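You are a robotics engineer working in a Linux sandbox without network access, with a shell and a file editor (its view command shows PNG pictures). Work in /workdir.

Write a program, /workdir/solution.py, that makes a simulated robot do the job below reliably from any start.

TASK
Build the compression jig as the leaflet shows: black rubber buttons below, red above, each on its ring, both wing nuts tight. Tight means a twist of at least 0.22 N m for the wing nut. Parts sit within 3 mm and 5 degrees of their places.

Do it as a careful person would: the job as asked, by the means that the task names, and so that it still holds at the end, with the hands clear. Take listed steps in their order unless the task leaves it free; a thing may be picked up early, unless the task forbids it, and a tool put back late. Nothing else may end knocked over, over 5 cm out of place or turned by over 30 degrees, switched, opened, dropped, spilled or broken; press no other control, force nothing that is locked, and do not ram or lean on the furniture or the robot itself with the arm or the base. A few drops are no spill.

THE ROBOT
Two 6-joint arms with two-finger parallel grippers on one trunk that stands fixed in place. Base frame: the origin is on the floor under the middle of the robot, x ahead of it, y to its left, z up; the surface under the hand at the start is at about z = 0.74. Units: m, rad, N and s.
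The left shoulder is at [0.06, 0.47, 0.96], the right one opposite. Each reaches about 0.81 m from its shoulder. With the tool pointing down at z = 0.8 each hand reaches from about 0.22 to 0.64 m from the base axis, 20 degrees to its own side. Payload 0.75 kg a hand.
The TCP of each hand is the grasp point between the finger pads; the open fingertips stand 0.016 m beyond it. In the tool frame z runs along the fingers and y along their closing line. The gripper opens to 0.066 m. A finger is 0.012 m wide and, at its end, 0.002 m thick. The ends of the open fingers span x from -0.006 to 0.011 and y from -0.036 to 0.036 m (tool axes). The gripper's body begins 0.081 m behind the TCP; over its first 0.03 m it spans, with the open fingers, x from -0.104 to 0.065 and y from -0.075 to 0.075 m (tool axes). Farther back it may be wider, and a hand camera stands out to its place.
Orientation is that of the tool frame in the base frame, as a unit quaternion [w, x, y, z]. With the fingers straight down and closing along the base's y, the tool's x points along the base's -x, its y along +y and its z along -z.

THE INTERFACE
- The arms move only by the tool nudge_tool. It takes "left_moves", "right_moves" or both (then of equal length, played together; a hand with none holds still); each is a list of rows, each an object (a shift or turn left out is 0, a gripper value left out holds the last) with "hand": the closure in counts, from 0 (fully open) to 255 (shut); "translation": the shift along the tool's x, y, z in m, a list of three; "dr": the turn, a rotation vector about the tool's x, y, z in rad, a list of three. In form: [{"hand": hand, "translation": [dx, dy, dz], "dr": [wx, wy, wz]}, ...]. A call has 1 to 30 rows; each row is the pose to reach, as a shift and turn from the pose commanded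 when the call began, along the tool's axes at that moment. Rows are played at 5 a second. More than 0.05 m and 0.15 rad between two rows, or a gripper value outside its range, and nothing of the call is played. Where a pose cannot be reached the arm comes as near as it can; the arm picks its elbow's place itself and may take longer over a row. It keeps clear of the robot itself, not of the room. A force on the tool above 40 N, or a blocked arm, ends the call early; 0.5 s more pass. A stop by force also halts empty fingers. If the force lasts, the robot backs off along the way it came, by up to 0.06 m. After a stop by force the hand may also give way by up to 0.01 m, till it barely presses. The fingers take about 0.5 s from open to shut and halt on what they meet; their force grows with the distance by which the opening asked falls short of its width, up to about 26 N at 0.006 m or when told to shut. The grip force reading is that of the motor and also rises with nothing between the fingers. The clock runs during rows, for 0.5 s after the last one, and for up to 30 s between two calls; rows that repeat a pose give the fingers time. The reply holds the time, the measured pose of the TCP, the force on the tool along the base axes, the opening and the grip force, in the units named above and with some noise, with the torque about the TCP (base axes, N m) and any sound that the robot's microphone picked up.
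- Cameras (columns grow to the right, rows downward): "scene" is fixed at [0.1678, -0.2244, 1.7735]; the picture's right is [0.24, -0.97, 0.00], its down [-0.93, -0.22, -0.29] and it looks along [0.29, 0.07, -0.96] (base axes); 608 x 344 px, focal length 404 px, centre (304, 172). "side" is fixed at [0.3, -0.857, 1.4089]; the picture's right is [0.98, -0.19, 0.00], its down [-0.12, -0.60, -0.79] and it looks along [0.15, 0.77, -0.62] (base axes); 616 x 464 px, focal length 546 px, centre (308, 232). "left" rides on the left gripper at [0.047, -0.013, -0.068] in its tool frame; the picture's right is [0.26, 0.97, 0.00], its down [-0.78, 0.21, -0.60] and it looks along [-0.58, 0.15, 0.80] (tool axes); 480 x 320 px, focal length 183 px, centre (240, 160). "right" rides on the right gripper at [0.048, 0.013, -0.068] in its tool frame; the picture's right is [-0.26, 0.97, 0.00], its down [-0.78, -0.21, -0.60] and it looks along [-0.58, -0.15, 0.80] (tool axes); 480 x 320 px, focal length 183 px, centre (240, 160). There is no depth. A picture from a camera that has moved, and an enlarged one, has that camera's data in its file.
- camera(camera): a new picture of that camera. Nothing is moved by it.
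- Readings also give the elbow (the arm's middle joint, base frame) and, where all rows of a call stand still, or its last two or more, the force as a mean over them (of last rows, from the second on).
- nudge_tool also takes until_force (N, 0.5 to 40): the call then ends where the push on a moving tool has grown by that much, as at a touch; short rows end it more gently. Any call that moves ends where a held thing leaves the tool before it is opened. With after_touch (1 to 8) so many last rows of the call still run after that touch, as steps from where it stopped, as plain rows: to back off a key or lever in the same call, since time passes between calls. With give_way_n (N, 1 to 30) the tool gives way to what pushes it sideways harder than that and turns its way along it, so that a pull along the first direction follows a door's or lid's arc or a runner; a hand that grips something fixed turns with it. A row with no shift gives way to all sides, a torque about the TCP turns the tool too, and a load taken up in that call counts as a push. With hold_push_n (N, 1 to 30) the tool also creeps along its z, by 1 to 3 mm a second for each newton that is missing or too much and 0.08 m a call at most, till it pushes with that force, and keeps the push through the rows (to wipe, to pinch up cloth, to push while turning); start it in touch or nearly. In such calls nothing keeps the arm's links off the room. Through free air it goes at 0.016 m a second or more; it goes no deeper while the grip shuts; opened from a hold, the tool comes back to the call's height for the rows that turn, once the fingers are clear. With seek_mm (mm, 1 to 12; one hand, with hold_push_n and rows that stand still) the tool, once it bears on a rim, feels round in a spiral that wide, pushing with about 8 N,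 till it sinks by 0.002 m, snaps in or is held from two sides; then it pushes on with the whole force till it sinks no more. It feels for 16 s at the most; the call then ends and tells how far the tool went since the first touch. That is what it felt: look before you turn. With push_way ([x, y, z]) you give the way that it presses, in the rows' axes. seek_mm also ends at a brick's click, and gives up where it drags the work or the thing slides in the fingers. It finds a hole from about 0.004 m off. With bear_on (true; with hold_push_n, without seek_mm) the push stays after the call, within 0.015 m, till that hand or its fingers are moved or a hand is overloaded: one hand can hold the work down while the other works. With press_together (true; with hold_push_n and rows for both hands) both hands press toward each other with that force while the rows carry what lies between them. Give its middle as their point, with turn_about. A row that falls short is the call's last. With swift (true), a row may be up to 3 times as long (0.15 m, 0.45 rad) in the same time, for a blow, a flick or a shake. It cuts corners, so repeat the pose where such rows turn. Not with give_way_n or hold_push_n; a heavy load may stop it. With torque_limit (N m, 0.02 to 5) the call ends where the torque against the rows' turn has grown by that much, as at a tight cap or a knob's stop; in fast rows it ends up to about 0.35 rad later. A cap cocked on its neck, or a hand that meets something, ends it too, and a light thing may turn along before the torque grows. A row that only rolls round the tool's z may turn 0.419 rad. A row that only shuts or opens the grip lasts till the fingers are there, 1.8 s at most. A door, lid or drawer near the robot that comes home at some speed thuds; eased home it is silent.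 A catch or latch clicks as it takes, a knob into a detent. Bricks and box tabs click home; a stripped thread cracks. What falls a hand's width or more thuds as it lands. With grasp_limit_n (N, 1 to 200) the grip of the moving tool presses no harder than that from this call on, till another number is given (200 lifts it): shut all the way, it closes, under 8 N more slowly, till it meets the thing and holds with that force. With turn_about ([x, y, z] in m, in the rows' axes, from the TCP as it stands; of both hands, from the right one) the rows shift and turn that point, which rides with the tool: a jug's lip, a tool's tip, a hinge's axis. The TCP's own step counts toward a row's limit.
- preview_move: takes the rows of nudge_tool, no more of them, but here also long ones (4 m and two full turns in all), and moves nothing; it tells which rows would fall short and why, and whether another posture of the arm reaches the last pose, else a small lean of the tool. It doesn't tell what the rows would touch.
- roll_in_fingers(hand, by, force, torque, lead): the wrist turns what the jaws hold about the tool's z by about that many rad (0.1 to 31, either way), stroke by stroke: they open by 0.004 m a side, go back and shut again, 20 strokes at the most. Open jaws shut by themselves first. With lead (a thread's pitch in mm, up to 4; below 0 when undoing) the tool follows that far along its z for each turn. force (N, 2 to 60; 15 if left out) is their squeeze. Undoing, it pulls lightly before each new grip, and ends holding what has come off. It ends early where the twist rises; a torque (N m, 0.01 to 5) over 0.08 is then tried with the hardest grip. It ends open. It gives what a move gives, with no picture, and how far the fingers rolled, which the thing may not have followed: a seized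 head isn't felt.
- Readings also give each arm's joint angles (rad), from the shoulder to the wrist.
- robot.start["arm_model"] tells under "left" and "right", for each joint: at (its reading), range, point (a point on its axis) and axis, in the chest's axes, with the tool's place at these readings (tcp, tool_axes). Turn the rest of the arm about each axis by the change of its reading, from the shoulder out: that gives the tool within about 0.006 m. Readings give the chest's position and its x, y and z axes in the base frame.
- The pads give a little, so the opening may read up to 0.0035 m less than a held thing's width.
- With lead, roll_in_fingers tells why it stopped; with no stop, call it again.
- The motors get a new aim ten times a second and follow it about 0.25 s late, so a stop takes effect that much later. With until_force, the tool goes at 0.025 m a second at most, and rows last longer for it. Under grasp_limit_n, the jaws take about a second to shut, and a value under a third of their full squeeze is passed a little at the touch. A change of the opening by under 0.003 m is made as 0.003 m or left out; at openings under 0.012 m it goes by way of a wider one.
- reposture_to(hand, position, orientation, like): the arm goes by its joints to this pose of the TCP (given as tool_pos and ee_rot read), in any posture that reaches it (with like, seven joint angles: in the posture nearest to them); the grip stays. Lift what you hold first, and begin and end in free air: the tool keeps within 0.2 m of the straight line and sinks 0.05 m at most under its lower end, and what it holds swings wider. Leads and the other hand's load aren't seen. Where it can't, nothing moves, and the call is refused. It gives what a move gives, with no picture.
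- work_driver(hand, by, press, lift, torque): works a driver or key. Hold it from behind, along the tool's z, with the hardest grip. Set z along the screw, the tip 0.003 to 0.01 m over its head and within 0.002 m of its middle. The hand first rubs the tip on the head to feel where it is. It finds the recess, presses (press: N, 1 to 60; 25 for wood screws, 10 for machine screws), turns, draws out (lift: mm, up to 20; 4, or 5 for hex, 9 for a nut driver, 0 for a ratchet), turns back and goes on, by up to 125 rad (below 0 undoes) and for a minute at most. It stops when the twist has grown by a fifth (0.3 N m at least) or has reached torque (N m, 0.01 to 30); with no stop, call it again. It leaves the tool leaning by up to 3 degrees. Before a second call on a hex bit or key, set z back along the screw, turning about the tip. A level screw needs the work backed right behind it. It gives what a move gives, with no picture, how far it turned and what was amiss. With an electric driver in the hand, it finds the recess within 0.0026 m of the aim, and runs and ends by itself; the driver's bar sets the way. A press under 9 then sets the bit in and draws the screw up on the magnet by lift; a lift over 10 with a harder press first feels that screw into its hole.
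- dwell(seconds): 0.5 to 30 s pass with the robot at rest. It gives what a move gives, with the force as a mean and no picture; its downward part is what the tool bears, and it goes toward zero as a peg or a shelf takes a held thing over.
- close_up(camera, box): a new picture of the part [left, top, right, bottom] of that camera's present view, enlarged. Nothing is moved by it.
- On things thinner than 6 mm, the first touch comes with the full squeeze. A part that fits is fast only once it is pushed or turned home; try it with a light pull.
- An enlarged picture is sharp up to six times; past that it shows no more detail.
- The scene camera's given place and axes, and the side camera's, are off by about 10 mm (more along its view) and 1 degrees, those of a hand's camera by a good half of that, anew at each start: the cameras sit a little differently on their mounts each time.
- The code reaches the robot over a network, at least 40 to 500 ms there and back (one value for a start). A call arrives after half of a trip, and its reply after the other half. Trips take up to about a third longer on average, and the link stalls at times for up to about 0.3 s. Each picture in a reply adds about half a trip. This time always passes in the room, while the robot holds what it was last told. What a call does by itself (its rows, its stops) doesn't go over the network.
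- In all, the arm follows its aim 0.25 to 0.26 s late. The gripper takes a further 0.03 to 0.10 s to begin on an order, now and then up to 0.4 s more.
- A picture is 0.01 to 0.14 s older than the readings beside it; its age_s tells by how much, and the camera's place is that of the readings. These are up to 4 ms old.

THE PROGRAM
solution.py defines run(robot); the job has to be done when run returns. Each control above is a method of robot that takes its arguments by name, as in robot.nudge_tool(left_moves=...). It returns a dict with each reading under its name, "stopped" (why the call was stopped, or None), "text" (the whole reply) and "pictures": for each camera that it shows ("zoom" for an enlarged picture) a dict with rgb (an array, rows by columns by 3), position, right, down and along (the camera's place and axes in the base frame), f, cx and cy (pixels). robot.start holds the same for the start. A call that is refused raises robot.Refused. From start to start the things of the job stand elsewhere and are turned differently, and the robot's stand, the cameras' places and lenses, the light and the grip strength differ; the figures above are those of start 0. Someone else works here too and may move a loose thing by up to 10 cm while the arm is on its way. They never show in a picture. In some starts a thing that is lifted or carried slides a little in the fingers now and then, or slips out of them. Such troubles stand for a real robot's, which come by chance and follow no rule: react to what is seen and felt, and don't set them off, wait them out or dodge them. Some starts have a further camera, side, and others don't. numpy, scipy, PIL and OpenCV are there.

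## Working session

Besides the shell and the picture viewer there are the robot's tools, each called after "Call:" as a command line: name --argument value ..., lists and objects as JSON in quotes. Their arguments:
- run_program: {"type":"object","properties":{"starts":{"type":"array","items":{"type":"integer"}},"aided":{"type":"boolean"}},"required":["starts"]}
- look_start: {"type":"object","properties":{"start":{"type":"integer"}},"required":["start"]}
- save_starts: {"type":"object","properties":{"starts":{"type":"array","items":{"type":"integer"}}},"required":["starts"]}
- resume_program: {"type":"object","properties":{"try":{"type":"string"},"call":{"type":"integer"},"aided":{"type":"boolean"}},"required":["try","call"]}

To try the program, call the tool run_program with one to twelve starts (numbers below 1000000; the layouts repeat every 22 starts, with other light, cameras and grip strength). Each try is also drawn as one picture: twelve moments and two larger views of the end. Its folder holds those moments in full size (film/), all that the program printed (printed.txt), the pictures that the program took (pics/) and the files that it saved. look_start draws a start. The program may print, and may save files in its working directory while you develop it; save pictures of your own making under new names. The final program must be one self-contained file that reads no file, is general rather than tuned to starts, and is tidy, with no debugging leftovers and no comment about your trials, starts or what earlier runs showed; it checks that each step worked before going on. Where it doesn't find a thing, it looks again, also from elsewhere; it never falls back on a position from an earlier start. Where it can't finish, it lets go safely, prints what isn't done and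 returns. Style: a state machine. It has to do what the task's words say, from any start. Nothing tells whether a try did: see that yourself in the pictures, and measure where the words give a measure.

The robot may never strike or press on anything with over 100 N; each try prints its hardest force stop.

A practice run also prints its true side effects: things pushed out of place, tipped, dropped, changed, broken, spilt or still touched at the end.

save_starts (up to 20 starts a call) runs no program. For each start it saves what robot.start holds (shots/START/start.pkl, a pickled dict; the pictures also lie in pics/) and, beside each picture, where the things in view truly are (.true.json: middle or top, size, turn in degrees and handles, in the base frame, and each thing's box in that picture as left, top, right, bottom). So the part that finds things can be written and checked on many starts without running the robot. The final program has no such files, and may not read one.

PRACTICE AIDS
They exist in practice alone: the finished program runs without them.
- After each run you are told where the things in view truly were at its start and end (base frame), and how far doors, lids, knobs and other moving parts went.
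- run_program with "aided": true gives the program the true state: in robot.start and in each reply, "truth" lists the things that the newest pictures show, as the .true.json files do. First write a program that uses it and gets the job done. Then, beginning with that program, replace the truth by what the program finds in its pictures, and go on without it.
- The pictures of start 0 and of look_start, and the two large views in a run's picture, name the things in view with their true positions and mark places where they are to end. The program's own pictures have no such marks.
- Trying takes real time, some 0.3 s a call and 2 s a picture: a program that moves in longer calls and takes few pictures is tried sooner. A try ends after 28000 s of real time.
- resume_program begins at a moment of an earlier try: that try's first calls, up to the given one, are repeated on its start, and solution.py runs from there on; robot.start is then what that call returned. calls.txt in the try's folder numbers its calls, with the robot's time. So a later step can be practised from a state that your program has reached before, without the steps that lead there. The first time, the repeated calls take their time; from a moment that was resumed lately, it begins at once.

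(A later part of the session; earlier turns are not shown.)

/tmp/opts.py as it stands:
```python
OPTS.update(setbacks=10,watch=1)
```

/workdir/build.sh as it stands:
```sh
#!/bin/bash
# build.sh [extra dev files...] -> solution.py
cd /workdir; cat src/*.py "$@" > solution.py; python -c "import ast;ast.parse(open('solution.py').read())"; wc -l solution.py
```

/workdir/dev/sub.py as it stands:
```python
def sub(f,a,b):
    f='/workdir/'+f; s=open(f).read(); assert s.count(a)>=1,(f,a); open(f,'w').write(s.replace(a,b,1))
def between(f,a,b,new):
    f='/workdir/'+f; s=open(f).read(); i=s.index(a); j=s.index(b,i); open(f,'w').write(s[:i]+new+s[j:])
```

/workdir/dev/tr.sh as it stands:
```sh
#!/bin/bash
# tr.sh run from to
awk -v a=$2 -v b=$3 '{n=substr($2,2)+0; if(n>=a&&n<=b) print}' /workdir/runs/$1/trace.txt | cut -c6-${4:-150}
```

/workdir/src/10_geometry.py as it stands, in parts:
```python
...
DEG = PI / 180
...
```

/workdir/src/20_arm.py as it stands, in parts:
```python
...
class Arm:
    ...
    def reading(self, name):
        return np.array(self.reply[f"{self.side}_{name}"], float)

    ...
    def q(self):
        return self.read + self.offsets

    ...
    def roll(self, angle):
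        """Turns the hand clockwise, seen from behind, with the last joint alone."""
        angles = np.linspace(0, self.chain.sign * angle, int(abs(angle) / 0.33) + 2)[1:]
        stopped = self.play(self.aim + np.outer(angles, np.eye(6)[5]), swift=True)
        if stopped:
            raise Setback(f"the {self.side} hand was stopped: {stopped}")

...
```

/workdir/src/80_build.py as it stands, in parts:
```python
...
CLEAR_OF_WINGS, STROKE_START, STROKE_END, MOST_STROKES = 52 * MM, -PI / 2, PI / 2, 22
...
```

```bash
cd /workdir && wc -l src/*.py && cat dev/mk.sh && cat src/80_build.py
```

```text
   104 src/10_geometry.py
   314 src/20_arm.py
   295 src/30_view.py
    91 src/40_parts.py
   288 src/50_survey.py
   394 src/60_plan.py
   245 src/70_sight.py
   499 src/80_build.py
  2230 total
#!/bin/bash
# mk.sh "setbacks=2,built=5" [run_dir call]
cd /workdir; echo "OPTS.update($1)" > /tmp/opts.py
if [ -n "$2" ]; then python - "$2" "$3" >> /tmp/opts.py <<'P'
import sys,base64,zlib
print("OPTS.update(call=%d,snap=%r)"%(int(sys.argv[2]),base64.b64encode(zlib.compress(open('runs/%s/snap%04d.pkl'%(sys.argv[1],int(sys.argv[2])),'rb').read())).decode()))
P
fi
./build.sh dev/trace.py $EXTRA /tmp/opts.py; python -m pyflakes solution.py 2>/dev/null | head


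# ---------------------------------------------------------------- the state machine

HOVER = 45 * MM
PLATE_MASS = 0.5
MOST_SETBACKS = 30
BUTTON_TOLERANCE = 1.8 * MM
SEARCH_SPOTS = [(x, y, 0) for x in (-0.1, 0.1) for y in (-0.3, -0.1, 0.1, 0.3)]
THREAD_START, NEARLY_DOWN, NUT_SEAT = 53 * MM, 47.2 * MM, 45 * MM
CLEAR_OF_WINGS, STROKE_START, STROKE_END, MOST_STROKES = 52 * MM, -PI / 2, PI / 2, 22
TIGHTENING_TORQUE, LEAST_TORQUE = 0.35, 0.27


class Builder:
    """The state machine. Each state does one step, checks it and returns the next state.

    survey -> calibrate -> choose;  choose -> drag | fetch | search | finish;  fetch -> deliver;
    deliver -> set_down | seat;  seat -> screw | inspect;  drag, set_down, screw, inspect -> choose.
    A setback in any state leads to recover and a new survey, and too many of them to give_up.
    """

    def __init__(self, robot):
        self.robot, self.bench = robot, Bench(robot)
        self.arms = [Arm(robot, side) for side in ("left", "right")]
        self.chance = np.random.default_rng(0)
        self.parked, self.calibrated, self.tight = set(), False, []
        self.route = self.wanted = self.load = self.planned = self.rest = self.pull = self.worker = None
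        self.failed_holds, self.setbacks, self.drags, self.repeats, self.searches = [], 0, 0, 0, 0

    def run(self):
        state = self.survey
        while state:
            try:
                state = state()
            except (Setback, self.robot.Refused) as setback:
                print(f"setback in {state.__name__}: {setback}")
                self.setbacks += 1
                state = self.recover if self.setbacks <= MOST_SETBACKS else self.give_up

    def note(self, trouble):
        """Counts a step that has to be repeated; too many of them for one part are a setback."""
        self.repeats += 1
        if self.repeats % 8 == 0:
            raise Setback(trouble)

    # moving about

    def cloud(self, arm, opening=None):
        carried = [self.load.points()] if self.load and self.load.arm is arm else []
        return np.vstack([finger_points(arm.width), finger_points(opening or arm.width), body_points(arm.side)] + carried)

    def travel(self, arm, goal, opening=None):
        """Takes a hand to a pose over the bench, with the other one out of the way."""
        for other in self.arms:
            if other is not arm:
                self.park(other)
        self.parked.discard(arm)
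        self.fly(arm, goal, opening)

    def fly(self, arm, goal, opening=None):
        relief = self.bench.relief() if self.bench.base else Relief([Thing("beam", pose())])
        speed = dict(pace=0.022, turn=0.11) if self.load and self.load.arm is arm else dict(pace=0.035, turn=0.22)
        arm.travel(goal, relief, self.cloud(arm, opening), (22 if self.calibrated else 50) * MM, opening=opening, **speed)

    def park(self, arm):
        if arm not in self.parked:
            side = -arm.chain.sign
            park = pose([0.22, 0.66 * side, 0.95], spin(2, 50 * DEG * side) @ DOWN)
            if self.load and self.load.arm is arm:
                park[:3, :3] = spin(2, arm.chain.sign * (arm.chain.inverse(park)[0] - arm.q[0])) @ arm.tool[:3, :3]
            self.fly(arm, park)
            self.parked.add(arm)

    def park_both(self):
        for arm in self.arms:
            self.park(arm)

    def nearest_arm(self, place):
        return min(self.arms, key=lambda arm: norm(arm.chain.shoulder - place))

    def rise(self, arm, by, **options):
        goal = shifted(arm.tool, UP * by)
        arm.go(arm.limited(arm.line(goal)), **options)

    def let_go(self, rise):
        """Opens the fingers just clear of the load and draws them up."""
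        arm, grip = self.load.arm, self.load.grip
        self.load, arm.payload = None, 0.0
        arm.play([arm.aim_for(arm.read)] * 3, max(grip.opening, arm.width + 6 * MM))
        self.rise(arm, rise, pace=0.014)

    # looking

    def obstructions(self, arm, tool):
        """What may hide the base from a hand: the parts on it and the hand's load."""
        carried = [(self.load.shape, tool @ self.load.held)] if self.load and self.load.arm is arm else []
        return [(thing.shape, thing.pose) for thing in self.bench.jig()] + carried

    def lookouts(self, arm, tool, opening, seats=()):
        """Poses near this one, and turned like it, from which the base and some seats are seen; the best first."""
        base, view, fingers = self.bench.base, View(arm.wide, pose()), finger_shapes(opening)[1]
        sideways = (0, -55, 55, -90, 90) if self.load and self.load.kind == "plate" else (0, -45, 45)
        shifts = np.array([(x, y, z) for x in range(-80, 81, 40) for y in sideways for z in (0, 30)]) * MM
        tools = shifted(np.tile(tool, (len(shifts), 1, 1)), shifts @ base.pose[:3, :3].T)
        clear = self.bench.relief().clearance(carry(tools, self.cloud(arm, opening)), coarse=True) > 8 * MM
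        ranked = []
        for k in np.flatnonzero(arm.reaches(arm.chain.inverse(tools)) & clear):
            view.camera, view.blockers = tools[k] @ arm.mount, [(fingers, tools[k])]
            others = self.obstructions(arm, tools[k])
            points = view.outline(base.shape, base.pose, others, gap=0)[0]
            stud_tops = len(set(np.sign(points[points[:, 2] > (STUD_TOP - 2) * MM, 0])))
            extent = np.ptp(points[:, 0]) if len(points) else 0
            shares = [view.share_seen(seat.shape, base.pose @ seat.pose, others) for seat in seats]
            ranked.append((len(points) / 250 + 0.15 * stud_tops + 3 * extent - 2.5 * norm(shifts[k])
                           + 1.5 * min(shares, default=0), k))
        return [tools[k] for _, k in sorted(ranked, reverse=True)] or [tool]

    def sight_base(self, arm, moved=0.0):
        """The pose of the base as this hand sees it; moved is how far it may have gone since it was last seen."""
        base, others = self.bench.base, self.obstructions(arm, arm.tool)
        view = arm.look(carry(base.pose, UP * 20 * MM), 0.1)
        fit = best_fit(view, base.shape, [base.pose], 5 * MM, [1.5 * MM] * 3 + [0.25 * DEG] * 3, others, base.pose,
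                       (6, 4, 3, 2, 2), tries=1, level=True)
        if moved or fit.trust < 0.7:
            reach = max(moved, 10 * MM)
            guesses = [twisted(base.pose, np.r_[0, 0, 0, 0, 0, k * reach / 0.4]) for k in sorted(range(-5, 6), key=abs)]
            wider = best_fit(view, base.shape, guesses, reach, [6 * MM, 6 * MM, 1.5 * MM, 0.4 * DEG, 0.4 * DEG, 0.1], others)
            fit = wider if moved or wider.evidence > fit.evidence + 0.1 * fit.count else fit
        if fit.trust < 0.5 or abs(fit.pose[2, 3] - BASE_TOP) > 7 * MM:
            raise Setback("the base is not where it was")
        base.pose = on_board(fit.pose)
        return fit.pose

    def sight_loose(self, arm, thing):
        """Updates the pose of a loose part from the hand camera."""
        large = thing.kind == "plate"
        view = arm.look(thing.place, thing.shape.radius + 16 * MM)
        others = [(t.shape, t.pose) for t in [self.bench.base] + self.bench.jig() + self.bench.loose
                  if t is not thing and norm(t.place - thing.place) < 0.2]
        ground, reaches = self.bench.ground(), (10, 6, 4, 3, 2)
        fit = locate(view, thing.kind, thing.place, (20 if large else 12) * MM, ground, others, reaches)
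        if fit and norm(fit.pose[:3, 3] - thing.place) > 3 * MM:
            again = locate(view, thing.kind, fit.pose[:3, 3], 6 * MM, ground, others, reaches)
            fit = again if again and again.trust > fit.trust else fit
        fit = fit and fit.shaken()
        if not fit or fit.trust < 0.55:
            self.bench.decoys.append(thing.place.copy())
            raise Setback(f"the {thing.kind} is not where it was")
        corners, ray = carry(fit.pose, thing.shape.corners), fit.pose[:3, 3] - view.eye
        sunk = np.clip(np.quantile(ground.under(corners) - corners[:, 2], 0.9) - MM, 0, 4 * MM)
        thing.pose = shifted(fit.pose, sunk * ray / ray[2] * (thing.kind == "nut"))

    def sight_seated(self, arm, base, seat):
        """The part that is on or near a seat, or None if none is to be seen there."""
        view = arm.look(carry(base, seat.place), seat.shape.radius + 10 * MM)
        others = [(s.shape, base @ s.pose) for s in self.bench.built if s is not seat] + [(SHAPES["base"], base)]
        guesses = [base @ seat.pose @ pose(R=R) for R in (headings(12, 180) if seat.kind == "nut" else [np.eye(3)])]
        spread = [4 * MM, 4 * MM, (0.3 if seat.kind in BUTTONS else 1.5) * MM, DEG, DEG, 0.2]
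        fit = best_fit(view, seat.shape, guesses, (7 if seat.kind in BUTTONS else 2) * MM, spread, others, level=True)
        return Thing(seat.kind, fit.pose) if fit.trust > 0.55 else None

    def sight_nut(self, arm, base, seat):
        """The pose of a nut on its stud; its seat is updated with the height and turn that are seen."""
        guess = base @ seat.pose
        view = arm.look(guess[:3, 3], 28 * MM)
        turns = np.r_[0, -12, 12, -24, 24, 40:141:15] * DEG
        guesses = [guess @ pose(UP * rise * MM, R) for rise in (0, -4, -8) for R in spin(2, turns)]
        fit = best_fit(view, seat.shape, guesses, 4 * MM, [2 * MM, 2 * MM, 3 * MM, DEG, DEG, 0.3],
                       [(SHAPES["base"], base)], reaches=(10, 6, 4, 3, 2))
        if fit.trust < 0.45:
            raise Setback("the nut is not to be seen on its stud")
        turn = spin(2, yaw_of(inv(base) @ fit.pose))
        nut = pose(fit.pose[:3, 3], base[:3, :3] @ turn)
        stud = max((Fit([(view, SHAPES["stud"], [(seat.shape, nut)])], nut @ pose(UP * rise * MM),
                        [0.2 * MM, 0.2 * MM, MM, 1e-3, 1e-3, 1e-3], reaches=(3, 2, 2)) for rise in np.arange(1.5, 14)),
                   key=lambda fit: fit.trust)
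        height = STUD_TOP * MM - (inv(nut) @ stud.pose)[2, 3] if stud.trust > 0.65 else (inv(base) @ nut)[2, 3]
        seat.pose = pose([*seat.place[:2], height], turn)
        return nut

    def slack_nuts(self):
        return [seat for seat in self.bench.built if seat.kind == "nut" and seat not in self.tight]

    # states

    def survey(self):
        self.park_both()
        self.bench.survey(self.load)
        if not self.calibrated:
            return self.calibrate
        if not self.load:
            return self.choose
        goal = self.route.goal if self.route.goal is None else self.bench.base.pose @ self.bench.open_seats()[0].pose
        self.route = Route(self.arms, self.bench, self.load.kind, goal, self.chance)
        return self.deliver

    def calibrate(self):
        calibration = Calibration(self.arms, self.bench.base.pose)
        for arm in self.arms:
            tried, mounted = [], False
            while len(calibration.readings(arm)) < 6:
                if len(tried) == 12:
                    raise Setback(f"the {arm.side} hand does not see the base")
                self.travel(arm, calibration.next_view(arm, self.bench.relief(), tried))
                tried.append(arm.q)
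                mounted = mounted or fit_mount(arm)
                if mounted:
                    calibration.add_view(arm)
                    self.bench.register(calibration.base)
        self.calibrated = True
        return self.choose

    def choose(self):
        """Decides what comes next: sliding the base within reach, clearing its way, or the next part."""
        seats = self.bench.open_seats()
        if not seats and self.slack_nuts():
            return self.screw
        if not seats:
            return self.finish
        site = Site(self.arms, self.bench)
        if site.shortfall(site.start) > (8 * MM if self.bench.built or self.drags > 4 else 0) and self.drags < 9:
            return self.plan_drag(site)
        kind, goal = seats[0].kind, self.bench.base.pose @ seats[0].pose
        strays = [thing for thing in self.bench.loose if thing.corners[:, 2].min() > BASE_TOP - 3 * MM
                  and Site.gaps(site.start, np.r_[thing.place[:2], 0][None])[0] == 0]
        if strays:
            self.wanted = [min(strays, key=lambda thing: norm(thing.place - goal[:3, 3]))]
            goal = goal if self.wanted[0].kind == kind else None
        else:
            self.wanted = [thing for thing in self.bench.loose if thing.kind == kind]
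        if not self.wanted:
            return self.search
        self.route = Route(self.arms, self.bench, self.wanted[0].kind, goal, self.chance, ignore=self.wanted)
        return self.fetch

    def plan_drag(self, site):
        for ends, shifts, states in site.plans(self.chance):
            hold = site.stud_hold(self.arms, ends[0], shifts[0])
            self.wanted = site.in_the_way(states)[:1]
            if self.wanted:
                self.route = Route(self.arms, self.bench, self.wanted[0].kind, None, self.chance,
                                   [Thing("base", base_at(state)) for state in states])
                if np.isfinite(self.route.pick(self.wanted[0])[0]):
                    return self.fetch
            elif hold:
                self.pull = (*hold, ends[0], shifts[0])
                return self.drag
        self.drags += 1
        raise Setback("no way is found to slide the base within reach")

    def drag(self):
        """Takes the base by a stud and slides it over the board."""
        arm, tool, end, shift = self.pull
        base, stud = self.bench.base, [end * STUD_X * MM, 0, 0]
        self.drags += 1
        expected = carry(base.pose, stud)
        self.travel(arm, shifted(tool, UP * 75 * MM), STUD_GRIP.opening)
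        self.sight_base(arm)
        tool = shifted(tool, carry(base.pose, stud) - expected)
        arm.settle(shifted(tool, UP * 75 * MM), within=2.5 * MM, height=6 * MM)
        arm.move(tool, pace=0.014)
        arm.settle(tool, within=1.5 * MM, height=3 * MM)
        if not 3 * MM < arm.shut(STUD_GRIP.force) < 12 * MM:
            raise Setback("the stud is not between the fingers")
        start = arm.tool
        arm.follow(arm.limited(arm.line(shifted(start, np.r_[shift + 5 * MM * unit(shift), 0]))), pace=0.006, free=False)
        arm.play([arm.aim_for(arm.read)] * 2)
        arm.grip(STUD_GRIP.opening)
        state = state_of(base.pose)
        base.pose = base_at(dragged(state, end, (arm.tool - start)[:2, 3], Site.TRAILS[0]))
        self.rise(arm, 75 * MM, pace=0.014)
        self.sight_base(arm, 40 * MM)
        return self.choose

    def fetch(self):
        """Looks at a wanted part from close by and picks it up."""
        seen = None
        for _ in range(5):
            plans = [(*self.route.pick(thing, self.failed_holds, seen), thing) for thing in self.wanted]
            cost, arm, grip, tool, thing = min(plans, key=lambda plan: plan[0])
            if not np.isfinite(cost):
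                if seen is not None:
                    self.bench.decoys.append(thing.place.copy())
                    raise Setback(f"no way is found to pick up the {thing.kind}")
                arm = self.nearest_arm(thing.place)
                views = viewpoints(arm, thing.place, self.bench.relief(), 25 * MM)
                if not len(views):
                    raise Setback(f"the {thing.kind} is out of reach")
                self.travel(arm, views[0])
            else:
                step = difference(shifted(tool, UP * HOVER), arm.tool)
                if seen is arm and norm(step[:3]) < 20 * MM and norm(step[3:]) < 22 * DEG:
                    break
                self.travel(arm, shifted(tool, UP * HOVER), grip.opening)
            self.sight_loose(arm, thing)
            seen, self.wanted = arm, [thing]
        else:
            raise Setback(f"no way is found to pick up the {thing.kind}")
        self.failed_holds.append(tool)
        self.take(arm, grip, tool, thing)
        self.failed_holds.pop()
        return self.deliver

    def take(self, arm, grip, tool, thing):
        over = thing.corners[:, 2].max() + 4 * MM - carry(tool, grip.fingers)[:, 2].min()
        arm.move(shifted(tool, UP * over), pace=0.014, opening=grip.opening)
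        arm.settle(shifted(tool, UP * over), within=1.2 * MM, height=3 * MM)
        low = shifted(tool, -UP * grip.press)
        arm.move(low, pace=0.006, free=False)
        arm.settle(low, within=1.3 * MM, height=1.0 * MM + grip.press / 2, tries=2, free=False)
        if arm.miss(tool, FINGERTIP)[2] > 1.5 * MM - grip.press / 2:
            arm.nudge(shifted(low, -UP * MM), FINGERTIP, SHORT_REACH, free=False)
        if arm.miss(tool, FINGERTIP)[2] > 3.5 * MM:
            raise Setback(f"the fingers do not get down to the {thing.kind}")
        arm.shut(grip.force)
        load = Load(arm, grip, thing)
        if not load.is_held():
            raise Setback(f"the fingers have missed the {thing.kind}")
        self.load, arm.payload = load, PLATE_MASS * (thing.kind == "plate")
        self.bench.loose.remove(thing)
        self.rise(arm, 35 * MM, pace=0.01)
        load.sight()

    def deliver(self):
        """Decides whether the load goes to its seat, or down on the board to be gripped anew."""
        load = self.load
        self.planned, self.rest = self.route.put(load.arm, load.grip, load.held)
        return self.seat if self.rest is None else self.set_down

    def set_down(self):
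        load, arm = self.load, self.load.arm
        self.travel(arm, shifted(self.planned, UP * 30 * MM))
        load.sight()
        part = self.planned @ load.held
        lowest = min(carry(part, load.shape.corners)[:, 2].min(), carry(self.planned, load.grip.fingers)[:, 2].min())
        tool = shifted(self.planned, np.r_[(self.rest - part)[:2, 3], BOARD_TOP - lowest])
        arm.move(shifted(tool, UP * 6 * MM), pace=0.012)
        arm.move(shifted(tool, -UP * MM), pace=0.003, free=False)
        if arm.miss(tool, FINGERTIP)[2] > 1.5 * MM:
            arm.nudge(shifted(tool, -UP * MM), FINGERTIP, SHORT_REACH, free=False)
        thing = Thing(load.kind, pose([*load.pose[:2, 3], self.rest[2, 3]], self.rest[:3, :3]))
        self.bench.loose.append(thing)
        self.let_go(HOVER)
        self.note(f"the {thing.kind} does not come to lie as it should")
        if self.route.goal is None:
            return self.choose
        self.wanted = [thing]
        return self.fetch

    def seat(self):
        """Brings the load over its seat, and sets it on its ring or slips it down its stud."""
        load, arm, seat = self.load, self.load.arm, self.bench.open_seats()[0]
        clear = 12 * MM if seat.kind in BUTTONS else STUD_TOP * MM - seat.corners[:, 2].min()
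        self.travel(arm, self.lookouts(arm, shifted(self.planned, UP * (clear + 22 * MM)), arm.width)[0])
        seen = load.sight(self.bench.base)
        seating = Seating(load, self.sight_base(arm), seat, self.planned)
        if not seen or norm(difference(seating.tool(0), self.planned)[3:]) > 12 * DEG:
            self.note(f"the {seat.kind} does not lie still in the fingers")
            return self.deliver
        if norm(seating.miss()[:2]) > 8 * MM:
            self.travel(arm, seating.tool(clear + 12 * MM))
        if seat.kind in BUTTONS:
            seating.set_on_ring()
        else:
            seating.slip_on(clear)
            seating.slide_down((THREAD_START - NUT_SEAT) * (seat.kind == "nut"))
        if seat.kind == "nut":
            seat.pose = pose(seat.place + UP * seating.miss()[2], spin(2, yaw_of(inv(seating.base) @ load.pose)))
        self.let_go(max(BASE_TOP + (STUD_TOP + 14) * MM - carry(arm.tool, FINGERTIP)[2], 35 * MM))
        self.bench.built.append(seat)
        self.worker = arm
        return self.inspect

    def inspect(self):
        """Checks the part that was set last, and its neighbours if it is a button; strays count as loose again."""
        arm, bench, last = self.worker, self.bench, self.bench.built[-1]
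        unseen = [seat for seat in bench.built if seat.kind == last.kind] if last.kind in BUTTONS else [last]
        tried = []
        while unseen and len(tried) < 3:
            lookouts = self.lookouts(arm, arm.tool, FULL_OPENING, unseen)
            tried.append(next((T for T in lookouts if all(norm(T - t) > 35 * MM for t in tried)), lookouts[0]))
            self.travel(arm, tried[-1], FULL_OPENING)
            base = self.sight_base(arm)
            for seat, thing in [(seat, self.sight_seated(arm, base, seat)) for seat in unseen]:
                if thing:
                    unseen.remove(seat)
                    if seat.kind in BUTTONS and norm((carry(inv(base), thing.place) - seat.place)[:2]) > BUTTON_TOLERANCE:
                        bench.built.remove(seat)
                        bench.loose.append(thing)
        if unseen:
            bench.built = [seat for seat in bench.built if seat not in unseen]
            raise Setback(f"the {last.kind} is not to be seen on its seat")
        self.repeats = 0
        return self.choose

    def screw(self):
        """Turns the higher nut by half turns. Near their seats the two take turns, so that the plates stay level."""
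        seat, *others = sorted(self.slack_nuts(), key=lambda seat: -seat.place[2])
        hub, base = GRIPS["nut"][0], self.bench.base.pose

        def hold(arm, nut):
            """The grip on the hub from which the wrist has half a turn before it."""
            tools = hub.candidates(nut[None], np.zeros(1))[0]
            return tools[abs(arm.chain.sign * arm.chain.inverse(tools)[:, 5] - STROKE_START).argmin()]

        arm = self.nearest_arm(carry(base, seat.place))
        self.travel(arm, shifted(hold(arm, base @ seat.pose), UP * 32 * MM), CLEAR_OF_WINGS)
        base = self.sight_base(arm)
        nut = self.sight_nut(arm, base, seat)
        arm.move(hold(arm, nut), pace=0.008)
        for _ in range(MOST_STROKES):
            nut = self.sight_nut(arm, base, seat)
            base = shifted(base, nut[:3, 3] - carry(base, seat.place))
            height = seat.corners[:, 2].min()
            arm.settle(hold(arm, nut), within=0.8 * MM, height=1.2 * MM, tries=3)
            if not -5 * MM < arm.shut(hub.force) - hub.width < 3 * MM:
                raise Setback("the hub of the nut is not between the fingers")
            arm.nudge(shifted(arm.tool, -UP * 0.8 * MM), FINGERTIP, SHORT_REACH, free=False)
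            start = arm.tool
            tight = self.stroke(arm, PI if height > NEARLY_DOWN else 18 * DEG)
            turned = (yaw_of(start) - yaw_of(arm.tool)) % (2 * PI)
            seat.pose = seat.pose @ pose(-UP * THREAD_PITCH * turned / (2 * PI), spin(2, -turned))
            arm.play([arm.aim_for(arm.read)] * 3, CLEAR_OF_WINGS)
            if tight or height < NEARLY_DOWN and any(other.place[2] > seat.place[2] for other in others):
                self.rise(arm, 35 * MM, pace=0.014)
                if tight and height > NUT_SEAT + 3 * MM:
                    raise Setback("the nut jams before it is down")
                self.tight += [seat] * tight
                return self.choose
            arm.roll(arm.chain.sign * (arm.chain.inverse(hold(arm, base @ seat.pose))[5] - arm.q[5]))
        raise Setback("the nut does not come tight")

    def stroke(self, arm, step):
        """Turns the held nut step by step, in small steps once it resists; returns whether it has come tight."""
        twists, strained = [0.0] * 6, 0.0
        while STROKE_END - arm.chain.sign * arm.q[5] > 3 * DEG or twists[-1] > 0.15:
            turn = 3 * DEG if twists[-1] > 0.12 else min(step, STROKE_END - arm.chain.sign * arm.q[5])
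            arm.roll(turn)
            twists.append(arm.reading("wrist_torque")[2] - np.median(arm.free_twists))
            strained += turn * (twists[-1] > 0.15)
            if twists[-1] < 0.12:
                arm.free_twists.append(arm.reading("wrist_torque")[2])
            if np.mean(twists[-3:]) > TIGHTENING_TORQUE or strained > 42 * DEG and np.mean(twists[-6:]) > LEAST_TORQUE:
                return True
            if strained > 60 * DEG:
                raise Setback("the nut does not come tight, or the base turns with it")
        return False

    def search(self):
        """Looks over the board with a hand camera, a few places at a time, for a part that has not been found."""
        kind, views = self.bench.open_seats()[0].kind, []
        spots = [self.bench.base.place, *carry(self.bench.board.pose, SEARCH_SPOTS)]
        for _ in range(3):
            spot = spots[self.searches % len(spots)]
            self.searches += 1
            arm = self.nearest_arm(spot)
            for tool in viewpoints(arm, spot, self.bench.relief(), 30 * MM)[:1]:
                self.travel(arm, tool, FULL_OPENING)
                views.append(arm.look(spot, 0.3))
        self.park_both()
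        self.bench.survey(None, views)
        if not any(thing.kind == kind for thing in self.bench.loose):
            raise Setback(f"a {kind} is not to be found")
        return self.choose

    def recover(self):
        """Gets both hands clear, keeping a load that is still held."""
        if self.load and not self.load.is_held():
            self.load.arm.payload, self.load = 0.0, None
        for arm in self.arms:
            if arm not in self.parked:
                if not (self.load and self.load.arm is arm):
                    arm.grip(max(arm.opening, arm.width + 10 * MM))
                self.rise(arm, np.clip(0.87 - arm.tool[2, 3], 5 * MM, 90 * MM), pace=0.012)
        return self.survey

    def finish(self):
        self.park_both()
        print("the jig is built and both wing nuts are tight")

    def give_up(self):
        """Puts down what is held, gets the hands clear and tells what is left undone."""
        for step in (self.recover, self.unload, self.recover, self.park_both):
            try:
                step()
            except (Setback, self.robot.Refused) as setback:
                print(f"setback in giving up: {setback}")
        undone = [f"set a {seat.kind}" for seat in self.bench.open_seats()]
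        print("not done:", ", ".join(undone + ["tighten a nut"] * (2 - len(self.tight))))

    def unload(self):
        if self.load:
            self.route = Route(self.arms, self.bench, self.load.kind, None, self.chance)
            self.deliver()()


def run(robot):
    Builder(robot).run()
```

```bash
cd /workdir && python - <<'P'
import sys; sys.path.insert(0,'dev')
from sub import *
sub('src/80_build.py','''        while STROKE_END - arm.chain.sign * arm.q[5] > 3 * DEG or twists[-1] > 0.15:
            turn = 3 * DEG if twists[-1] > 0.12 else min(step, STROKE_END - arm.chain.sign * arm.q[5])
            arm.roll(turn)
            twists.append(arm.reading("wrist_torque")[2] - np.median(arm.free_twists))
            strained += turn * (twists[-1] > 0.15)
            if twists[-1] < 0.12:
''','''        while STROKE_END - arm.chain.sign * arm.q[5] > 3 * DEG or max(twists[-2:]) > 0.15:
            resisting = max(twists[-3:]) > 0.12
            arm.roll(3 * DEG if resisting else min(step, STROKE_END - arm.chain.sign * arm.q[5]))
            twists.append(arm.reading("wrist_torque")[2] - np.median(arm.free_twists))
            strained += 3 * DEG * (twists[-1] > 0.15)
            if not resisting and twists[-1] < 0.12:
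''')
P
cat dev/scr.py; grep -n "def roll" -A22 src/20_arm.py; dev/mk.sh "setbacks=4,watch=1" 025_start6 631; ls runs | tail -12
```

```text
import sys,re
run,a,b=sys.argv[1],int(sys.argv[2]),int(sys.argv[3]); o=[]
for l in open('/workdir/runs/%s/trace.txt'%run):
    m=re.match(r'\s*(\d+) #(\d+)\s+(.*)',l)
    if not m or not a<=int(m[2])<=b: continue
    x=m[3]; w=x.split()
    if w[0]=='roll':
        y=re.search(r'base yaw (\S+)',x); o.append('%s:%s%s'%(w[1],w[3].lstrip('0'),'(%s)'%y[1] if y else ''))
    elif w[0]=='nut':
        f=re.search(r'trust(\S+) foot (\S+).*yaw(-?\d+)',x); o.append('\n#%s %s'%(m[2],'t%s f%s y%s'%f.groups() if f else x[:40]))
    elif w[0]=='shut': o.append(w[1])
    elif w[0] in('SCREW','!!','FINISH','TIGHTEN'): o.append('\n'+x[:60])
print(' '.join(o))
287:    def roll(self, angle):
288-        """Turns the hand clockwise, seen from behind, with the last joint alone."""
289-        angles = np.linspace(0, self.chain.sign * angle, int(abs(angle) / 0.33) + 2)[1:]
290-        stopped = self.play(self.aim + np.outer(angles, np.eye(6)[5]), swift=True)
291-        if stopped:
292-            raise Setback(f"the {self.side} hand was stopped: {stopped}")
293-
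294-    def grip(self, opening, rows=3, **options):
295-        self.play([self.aim] * rows, opening, **options)
296-        return self.width
297-
298-    def shut(self, force):
299-        """Shuts the fingers with this force, and returns their opening once they have come to rest."""
300-        width = self.grip(0, 1, grasp_limit_n=force)
301-        for _ in range(4):
302-            if width - self.grip(0, 1) < 0.4 * MM:
303-                break
304-            width = self.width
305-        return self.width
306-
307-    # pictures
308-
309-    def look(self, point, radius, tool=None):
2404 solution.py
024_start15
024_start3
024_start4
024_start8
025_start0
025_start1
025_start10
025_start11
025_start4
025_start5
025_start6
025_start8
```

Call:
resume_program --try "025_start6" --call 631 --aided true

```text
start 6: the program ran to its end; ended at 1862 s after 414 calls; force stops 0; side effects: none; picture: runs/026_start6/film.png
truly, at the start (base frame, m): compression jig base middle [0.515, -0.09, 0.79], turned -90.0 degrees; brass spacer middle [0.354, -0.071, 0.757], turned 162.0 degrees; brass spacer middle [0.363, 0.111, 0.757], turned -30.0 degrees; black rubber button middle [0.442, -0.179, 0.758], turned 140.0 degrees; black rubber button middle [0.552, -0.425, 0.758], turned -107.0 degrees; black rubber button middle [0.501, -0.429, 0.758], turned -26.0 degrees; pressure plate middle [0.515, 0.14, 0.766], turned -90.0 degrees; brass spacer middle [0.364, 0.211, 0.757], turned 5.0 degrees; brass spacer middle [0.562, 0.252, 0.757], turned 94.0 degrees; red rubber button middle [0.511, -0.219, 0.758], turned 75.0 degrees; red rubber button middle [0.439, -0.425, 0.758], turned -106.0 degrees; red rubber button middle [0.646, -0.447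, 0.754], turned -146.0 degrees; pressure plate middle [0.6, 0.14, 0.766], turned -90.0 degrees; thick washer middle [0.58, -0.25, 0.762], turned -90.0 degrees; thick washer middle [0.58, -0.31, 0.762], turned -90.0 degrees; wing nut middle [0.342, -0.245, 0.76], turned 67.0 degrees
truly, at the end (base frame, m): compression jig base middle [0.415, -0.046, 0.79], turned -58.0 degrees; brass spacer middle [0.452, -0.106, 0.769], turned 173.0 degrees; brass spacer middle [0.452, -0.106, 0.789], turned -25.0 degrees; black rubber button middle [0.396, -0.017, 0.77], turned -131.0 degrees; black rubber button middle [0.415, -0.046, 0.77], turned -109.0 degrees; black rubber button middle [0.433, -0.078, 0.77], turned -43.0 degrees; pressure plate middle [0.415, -0.047, 0.78], turned -59.0 degrees; brass spacer middle [0.378, 0.013, 0.769], turned -12.0 degrees; brass spacer middle [0.379, 0.013, 0.789], turned 84.0 degrees; red rubber button middle [0.433, -0.076, 0.79], turned 60.0 degrees; red rubber button middle [0.417, -0.047, 0.79], turned -106.0 degrees; red rubber button middle [0.397, -0.016, 0.79], turned 105.0 degrees; pressure plate middle [0.415, -0.047, 0.8], turned -58.0 degrees; thick washer middle [0.377, 0.013, 0.806], turned -61.0 degrees; thick washer middle [0.452, -0.106, 0.806], turned -69.0 degrees; wing nut middle [0.452, -0.106, 0.818], turned -164.0 degrees
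the jig is built and both wing nuts are tight
```

```bash
cd /workdir; python dev/scr.py 026_start6 0 2000 | cut -c1-420; grep FINAL -A3 runs/026_start6/trace.txt | cut -c1-900
```

```text
SCREW 
#635 t0.86 f53.4 y-68 
#637 t0.88 f53.4 y-68 w15.2 180:.12 21:.13 
#648 t0.87 f53.5 y114 w15.2 180:.11 23:.15 
#659 t0.89 f52.9 y-66 w15.2 180:.17 23:.18 
#670 t0.89 f51.8 y115 w15.2 180:.15 24:.14 
#681 t0.90 f51.4 y-66 w15.4 180:.1 23:.15 
#690 t0.89 f50.8 y115 w15.2 180:.11 24:.14 
#701 t0.87 f50.4 y-65 w15.4 180:.13 23:.13 
#712 t0.89 f49.6 y114 w15.4 180:.14 23:.13 
#721 t0.90 f49.0 y-87 w15.4 180:.1 
#731 t0.85 f48.3 y115 w15.4 180:.15 25:.14 
#742 t0.86 f47.8 y-66 w15.2 180:.14 23:.12 
#752 t0.90 f47.1 y115 w15.2 18:.13 18:.17 18:.13 18:.12 18:.08 18:.15 18:.14 18:.13 18:.14 18:.15 18:.18 6:.21 
SCREW 
#776 t0.88 f51.8 y-92 
#778 t0.82 f53.3 y-92 w15.2 180:.15 79:.14 
#789 t0.83 f51.7 y33 w15.2 180:.19 24:.18 
#799 t0.79 f51.2 y-147 w15.4 180:.16 24:.15 
#808 t0.84 f50.6 y31 w15.4 180:.14 22:.13 
#819 t0.84 f49.9 y-147 w15.2 180:.12 23:.13 
#830 t0.85 f49.6 y32 w15.2 180:.11 22:.15 
#840 t0.83 f48.9 y-149 w15.2 180:.15 22:.14 
#851 t0.85 f48.4 y32 w15.4 180:.11 23:.14 
#862 t0.81 f47.7 y-148 w15.2 180:.16 22:.12 
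#872 t0.82 f47.2 y31 w15.4 18:.12 18:.09 18:.13 18:.12 18:.17 18:.15 18:.11 18:.11 18:.18 18:.12 18:.14 4:.18 
#891 t0.82 f46.5 y-148 w15.2 18:.12 18:.14 18:.13 18:.11 18:.14 18:.11 18:.13 18:.18 18:.14 18:.16 18:.16 5:.22 
SCREW 
#913 t0.85 f45.8 y-65 
#915 t0.86 f46.1 y-66 w15.4 18:.14 18:.14 18:.12 18:.12 18:.13 18:.09 18:.11 18:.08 18:.06 18:.12 18:.12 4:.15 
SCREW 
#937 t0.85 f45.3 y33 
#939 t0.87 f45.6 y34 w15.4 18:.18 18:.11 18:.17 18:.17 18:.19 18:.22 18:.32(0.5) 3:.39(0.0) 3:.37(0.3) 3:.38(0.8) 3:.39(0.9) 3:.41(0.7) 3:.35(0.4) 3:.36(0.1) 3:.28 3:.3 3:.37(0.0) 3:.45(0.0) 3:.32(-0.1) 3:.38(-0.0) 3:.58(0.1) 3:.51(-0.1) 
SCREW 
#987 t0.88 f45.2 y116 
#989 t0.88 f45.5 y116 w15.2 18:.13 18:.17 18:.22 18:.34(0.3) 3:.2 3:.29 3:.32(-0.3) 3:.34(0.2) 3:.28 3:.27 3:.27 3:.33(-0.1) 3:.25 3:.39(0.0) 3:.48(0.2) 3:.39(0.3) 3:.43(0.2) 3:.41(0.2) 3:.43(0.2) 3:.44(0.3) 3:.36(0.2) 3:.3 3:.37(-0.0) 3:.43(0.2) 3:.44(0.0) 3:.43(0.0) 3:.42(0.2) 3:.35(-0.2) 
FINISH
1861 #1045    FINAL bra[70,0,5] bra[70,0,25] bla[-35,-1,6] bla[0,0,6] bla[37,-2,6] pre[1,-1,16] bra[-70,0,5] bra[-69,1,25] red[35,-1,26] red[2,1,26] red[-35,1,26] pre[1,-1,36] thi[-70,-1,42] thi[70,0,42] win[70,0,54]
1861 #1045 END cpu 10
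```

View /workdir/runs/026_start6/film.png

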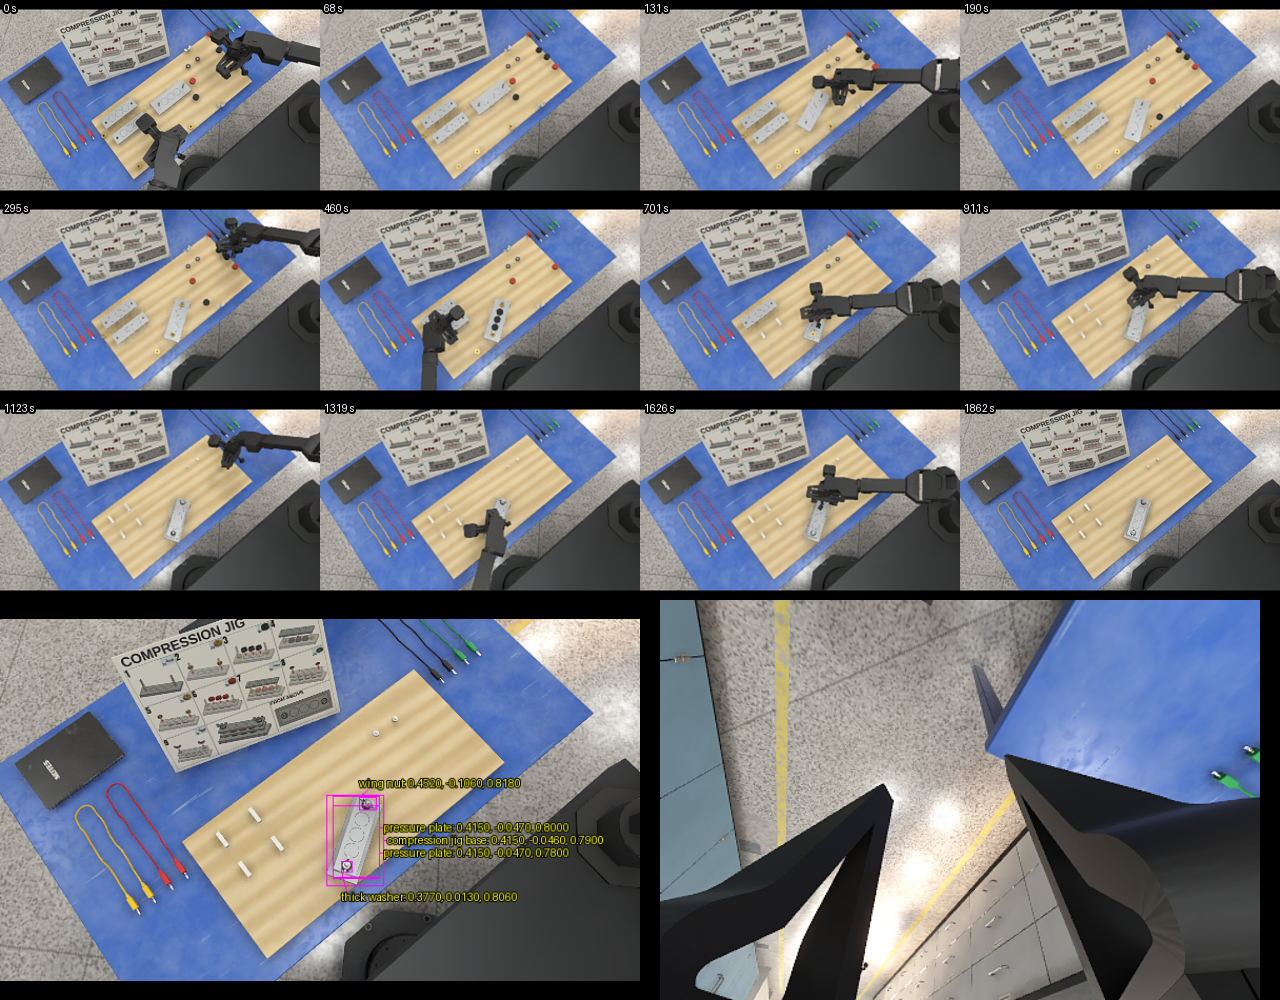

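```bash
cd /workdir && grep -n "base yaw" -B12 -A3 dev/trace.py | head -50; dev/tr.sh 026_start6 985 1025 | cut -c1-130 | head -50; grep -n "free_twists" src/*.py
```

```text
69-        report(out, *a, **k); return out
70-    setattr(owner, name, g)
71-guarded(Builder, 'sight_base', lambda o, b, arm, *a: seen('base', 'base', o) or o is None or LAST.__setitem__('base', o))
72-guarded(Builder, 'sight_loose', lambda o, b, arm, t: seen('loose', t.kind, t.pose))
73-guarded(Builder, 'sight_seated', lambda o, b, arm, base, s: seen('seated', s.kind, None, o and 'off%s %s' % ((carry(inv(base), o.place) - s.place) * 1e3, err(s.kind, o.pose))))
74-guarded(Builder, 'sight_nut', lambda o, b, arm, base, s: seen('nut', 'nut', None, o is not None and 'foot %.1f inbase%s yaw%.0f %s' % (s.corners[:, 2].min() * 1e3, carry(inv(base), o[:3, 3]) * 1e3, yaw_of(s.pose) / DEG, err('nut', o))))
75-def _roll(o, arm, a):
76-    if arm.width > .03: return
77-    tz = arm.reading('wrist_torque')[2]; x = ''
78-    if tz > .3 and OPTS.get('watch', 1):
79-        b = G['builder']; seat = min(b.slack_nuts(), key=lambda s: norm(carry(b.bench.base.pose, s.place) - arm.tool[:3, 3])); v = arm.look(carry(b.bench.base.pose, seat.place), .06); B = LAST['base']
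80-        fb = best_fit(v, SHAPES['base'], [B @ pose(seat.place * [1, 0, 0], spin(2, -k * 4 * DEG)) @ pose(-seat.place * [1, 0, 0]) for k in range(8)], .004, [.003] * 3 + [.01, .01, .1], b.obstructions(arm, arm.tool))
81:        shot('roll', v, [(SHAPES['base'], fb.pose)]); x = 'base yaw %.1f (%.2f) true %s' % (wrap(yaw_of(fb.pose) - yaw_of(B)) / DEG, fb.trust, [(t['name'][:4], t['yaw']) for t in G['truth'] if t['name'][:4] in ('wing', 'comp')])
82-    say('     roll %.0f' % (a / DEG), 'Tz', tz, 'q6 %.0f lag %.3f' % (arm.q[5] / DEG, arm.aim[5] - arm.read[5]), 'w%.1f' % (arm.width * 1e3), x)
83-wrapf(Arm, 'roll', _roll)
84-def _held(o, l, *a):
#986    base base trust0.83 [412.8 -47.9 763.3] err[-2.2 -1.9] yaw-0.4
#987    nut nut trust0.88 foot 45.2 inbase[69.7  0.9 57.6] yaw116 notruth
#989    nut nut trust0.88 foot 45.5 inbase[69.   0.6 57.1] yaw116 notruth
#992    settled [-0.  -0.8 -0.7 -0.6  0.  -0.1]
#994    shut w15.2 miss 
#996      roll 18 Tz 0.13 q6 95 lag -0.008 w14.3 
#997      roll 18 Tz 0.17 q6 77 lag -0.017 w14.3 
#998      roll 18 Tz 0.22 q6 59 lag -0.014 w14.5 
#1000      roll 18 Tz 0.34 q6 41 lag -0.011 w14.5 base yaw 0.3 (0.82) true [('comp', -58.0), ('wing', -164.0)]
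#1001      roll 3 Tz 0.2 q6 38 lag -0.010 w14.5 
#1002      roll 3 Tz 0.29 q6 35 lag -0.010 w14.5 
#1004      roll 3 Tz 0.32 q6 32 lag -0.010 w14.5 base yaw -0.3 (0.80) true [('comp', -58.0), ('wing', -164.0)]
#1006      roll 3 Tz 0.34 q6 29 lag -0.014 w14.5 base yaw 0.2 (0.84) true [('comp', -58.0), ('wing', -164.0)]
#1007      roll 3 Tz 0.28 q6 26 lag -0.011 w14.5 
#1008      roll 3 Tz 0.27 q6 23 lag -0.010 w14.5 
#1009      roll 3 Tz 0.27 q6 20 lag -0.009 w14.5 
#1011      roll 3 Tz 0.33 q6 17 lag -0.012 w14.5 base yaw -0.1 (0.91) true [('comp', -58.0), ('wing', -164.0)]
#1012      roll 3 Tz 0.25 q6 14 lag -0.015 w14.5 
#1014      roll 3 Tz 0.39 q6 11 lag -0.010 w14.5 base yaw 0.0 (0.91) true [('comp', -58.0), ('wing', -164.0)]
#1016      roll 3 Tz 0.48 q6 8 lag -0.013 w14.7 base yaw 0.2 (0.88) true [('comp', -58.0), ('wing', -164.0)]
#1018      roll 3 Tz 0.39 q6 6 lag -0.019 w14.7 base yaw 0.3 (0.88) true [('comp', -58.0), ('wing', -164.0)]
#1020      roll 3 Tz 0.43 q6 2 lag -0.013 w14.7 base yaw 0.2 (0.91) true [('comp', -58.0), ('wing', -164.0)]
#1022      roll 3 Tz 0.41 q6 -1 lag -0.017 w14.7 base yaw 0.2 (0.92) true [('comp', -58.0), ('wing', -164.0)]
#1024      roll 3 Tz 0.43 q6 -4 lag -0.016 w14.7 base yaw 0.2 (0.92) true [('comp', -58.0), ('wing', -164.0)]
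src/20_arm.py:96:        self.opening, self.payload, self.free_twists = FULL_OPENING, 0.0, [0.15]
src/80_build.py:440:            twists.append(arm.reading("wrist_torque")[2] - np.median(arm.free_twists))
src/80_build.py:443:                arm.free_twists.append(arm.reading("wrist_torque")[2])
```

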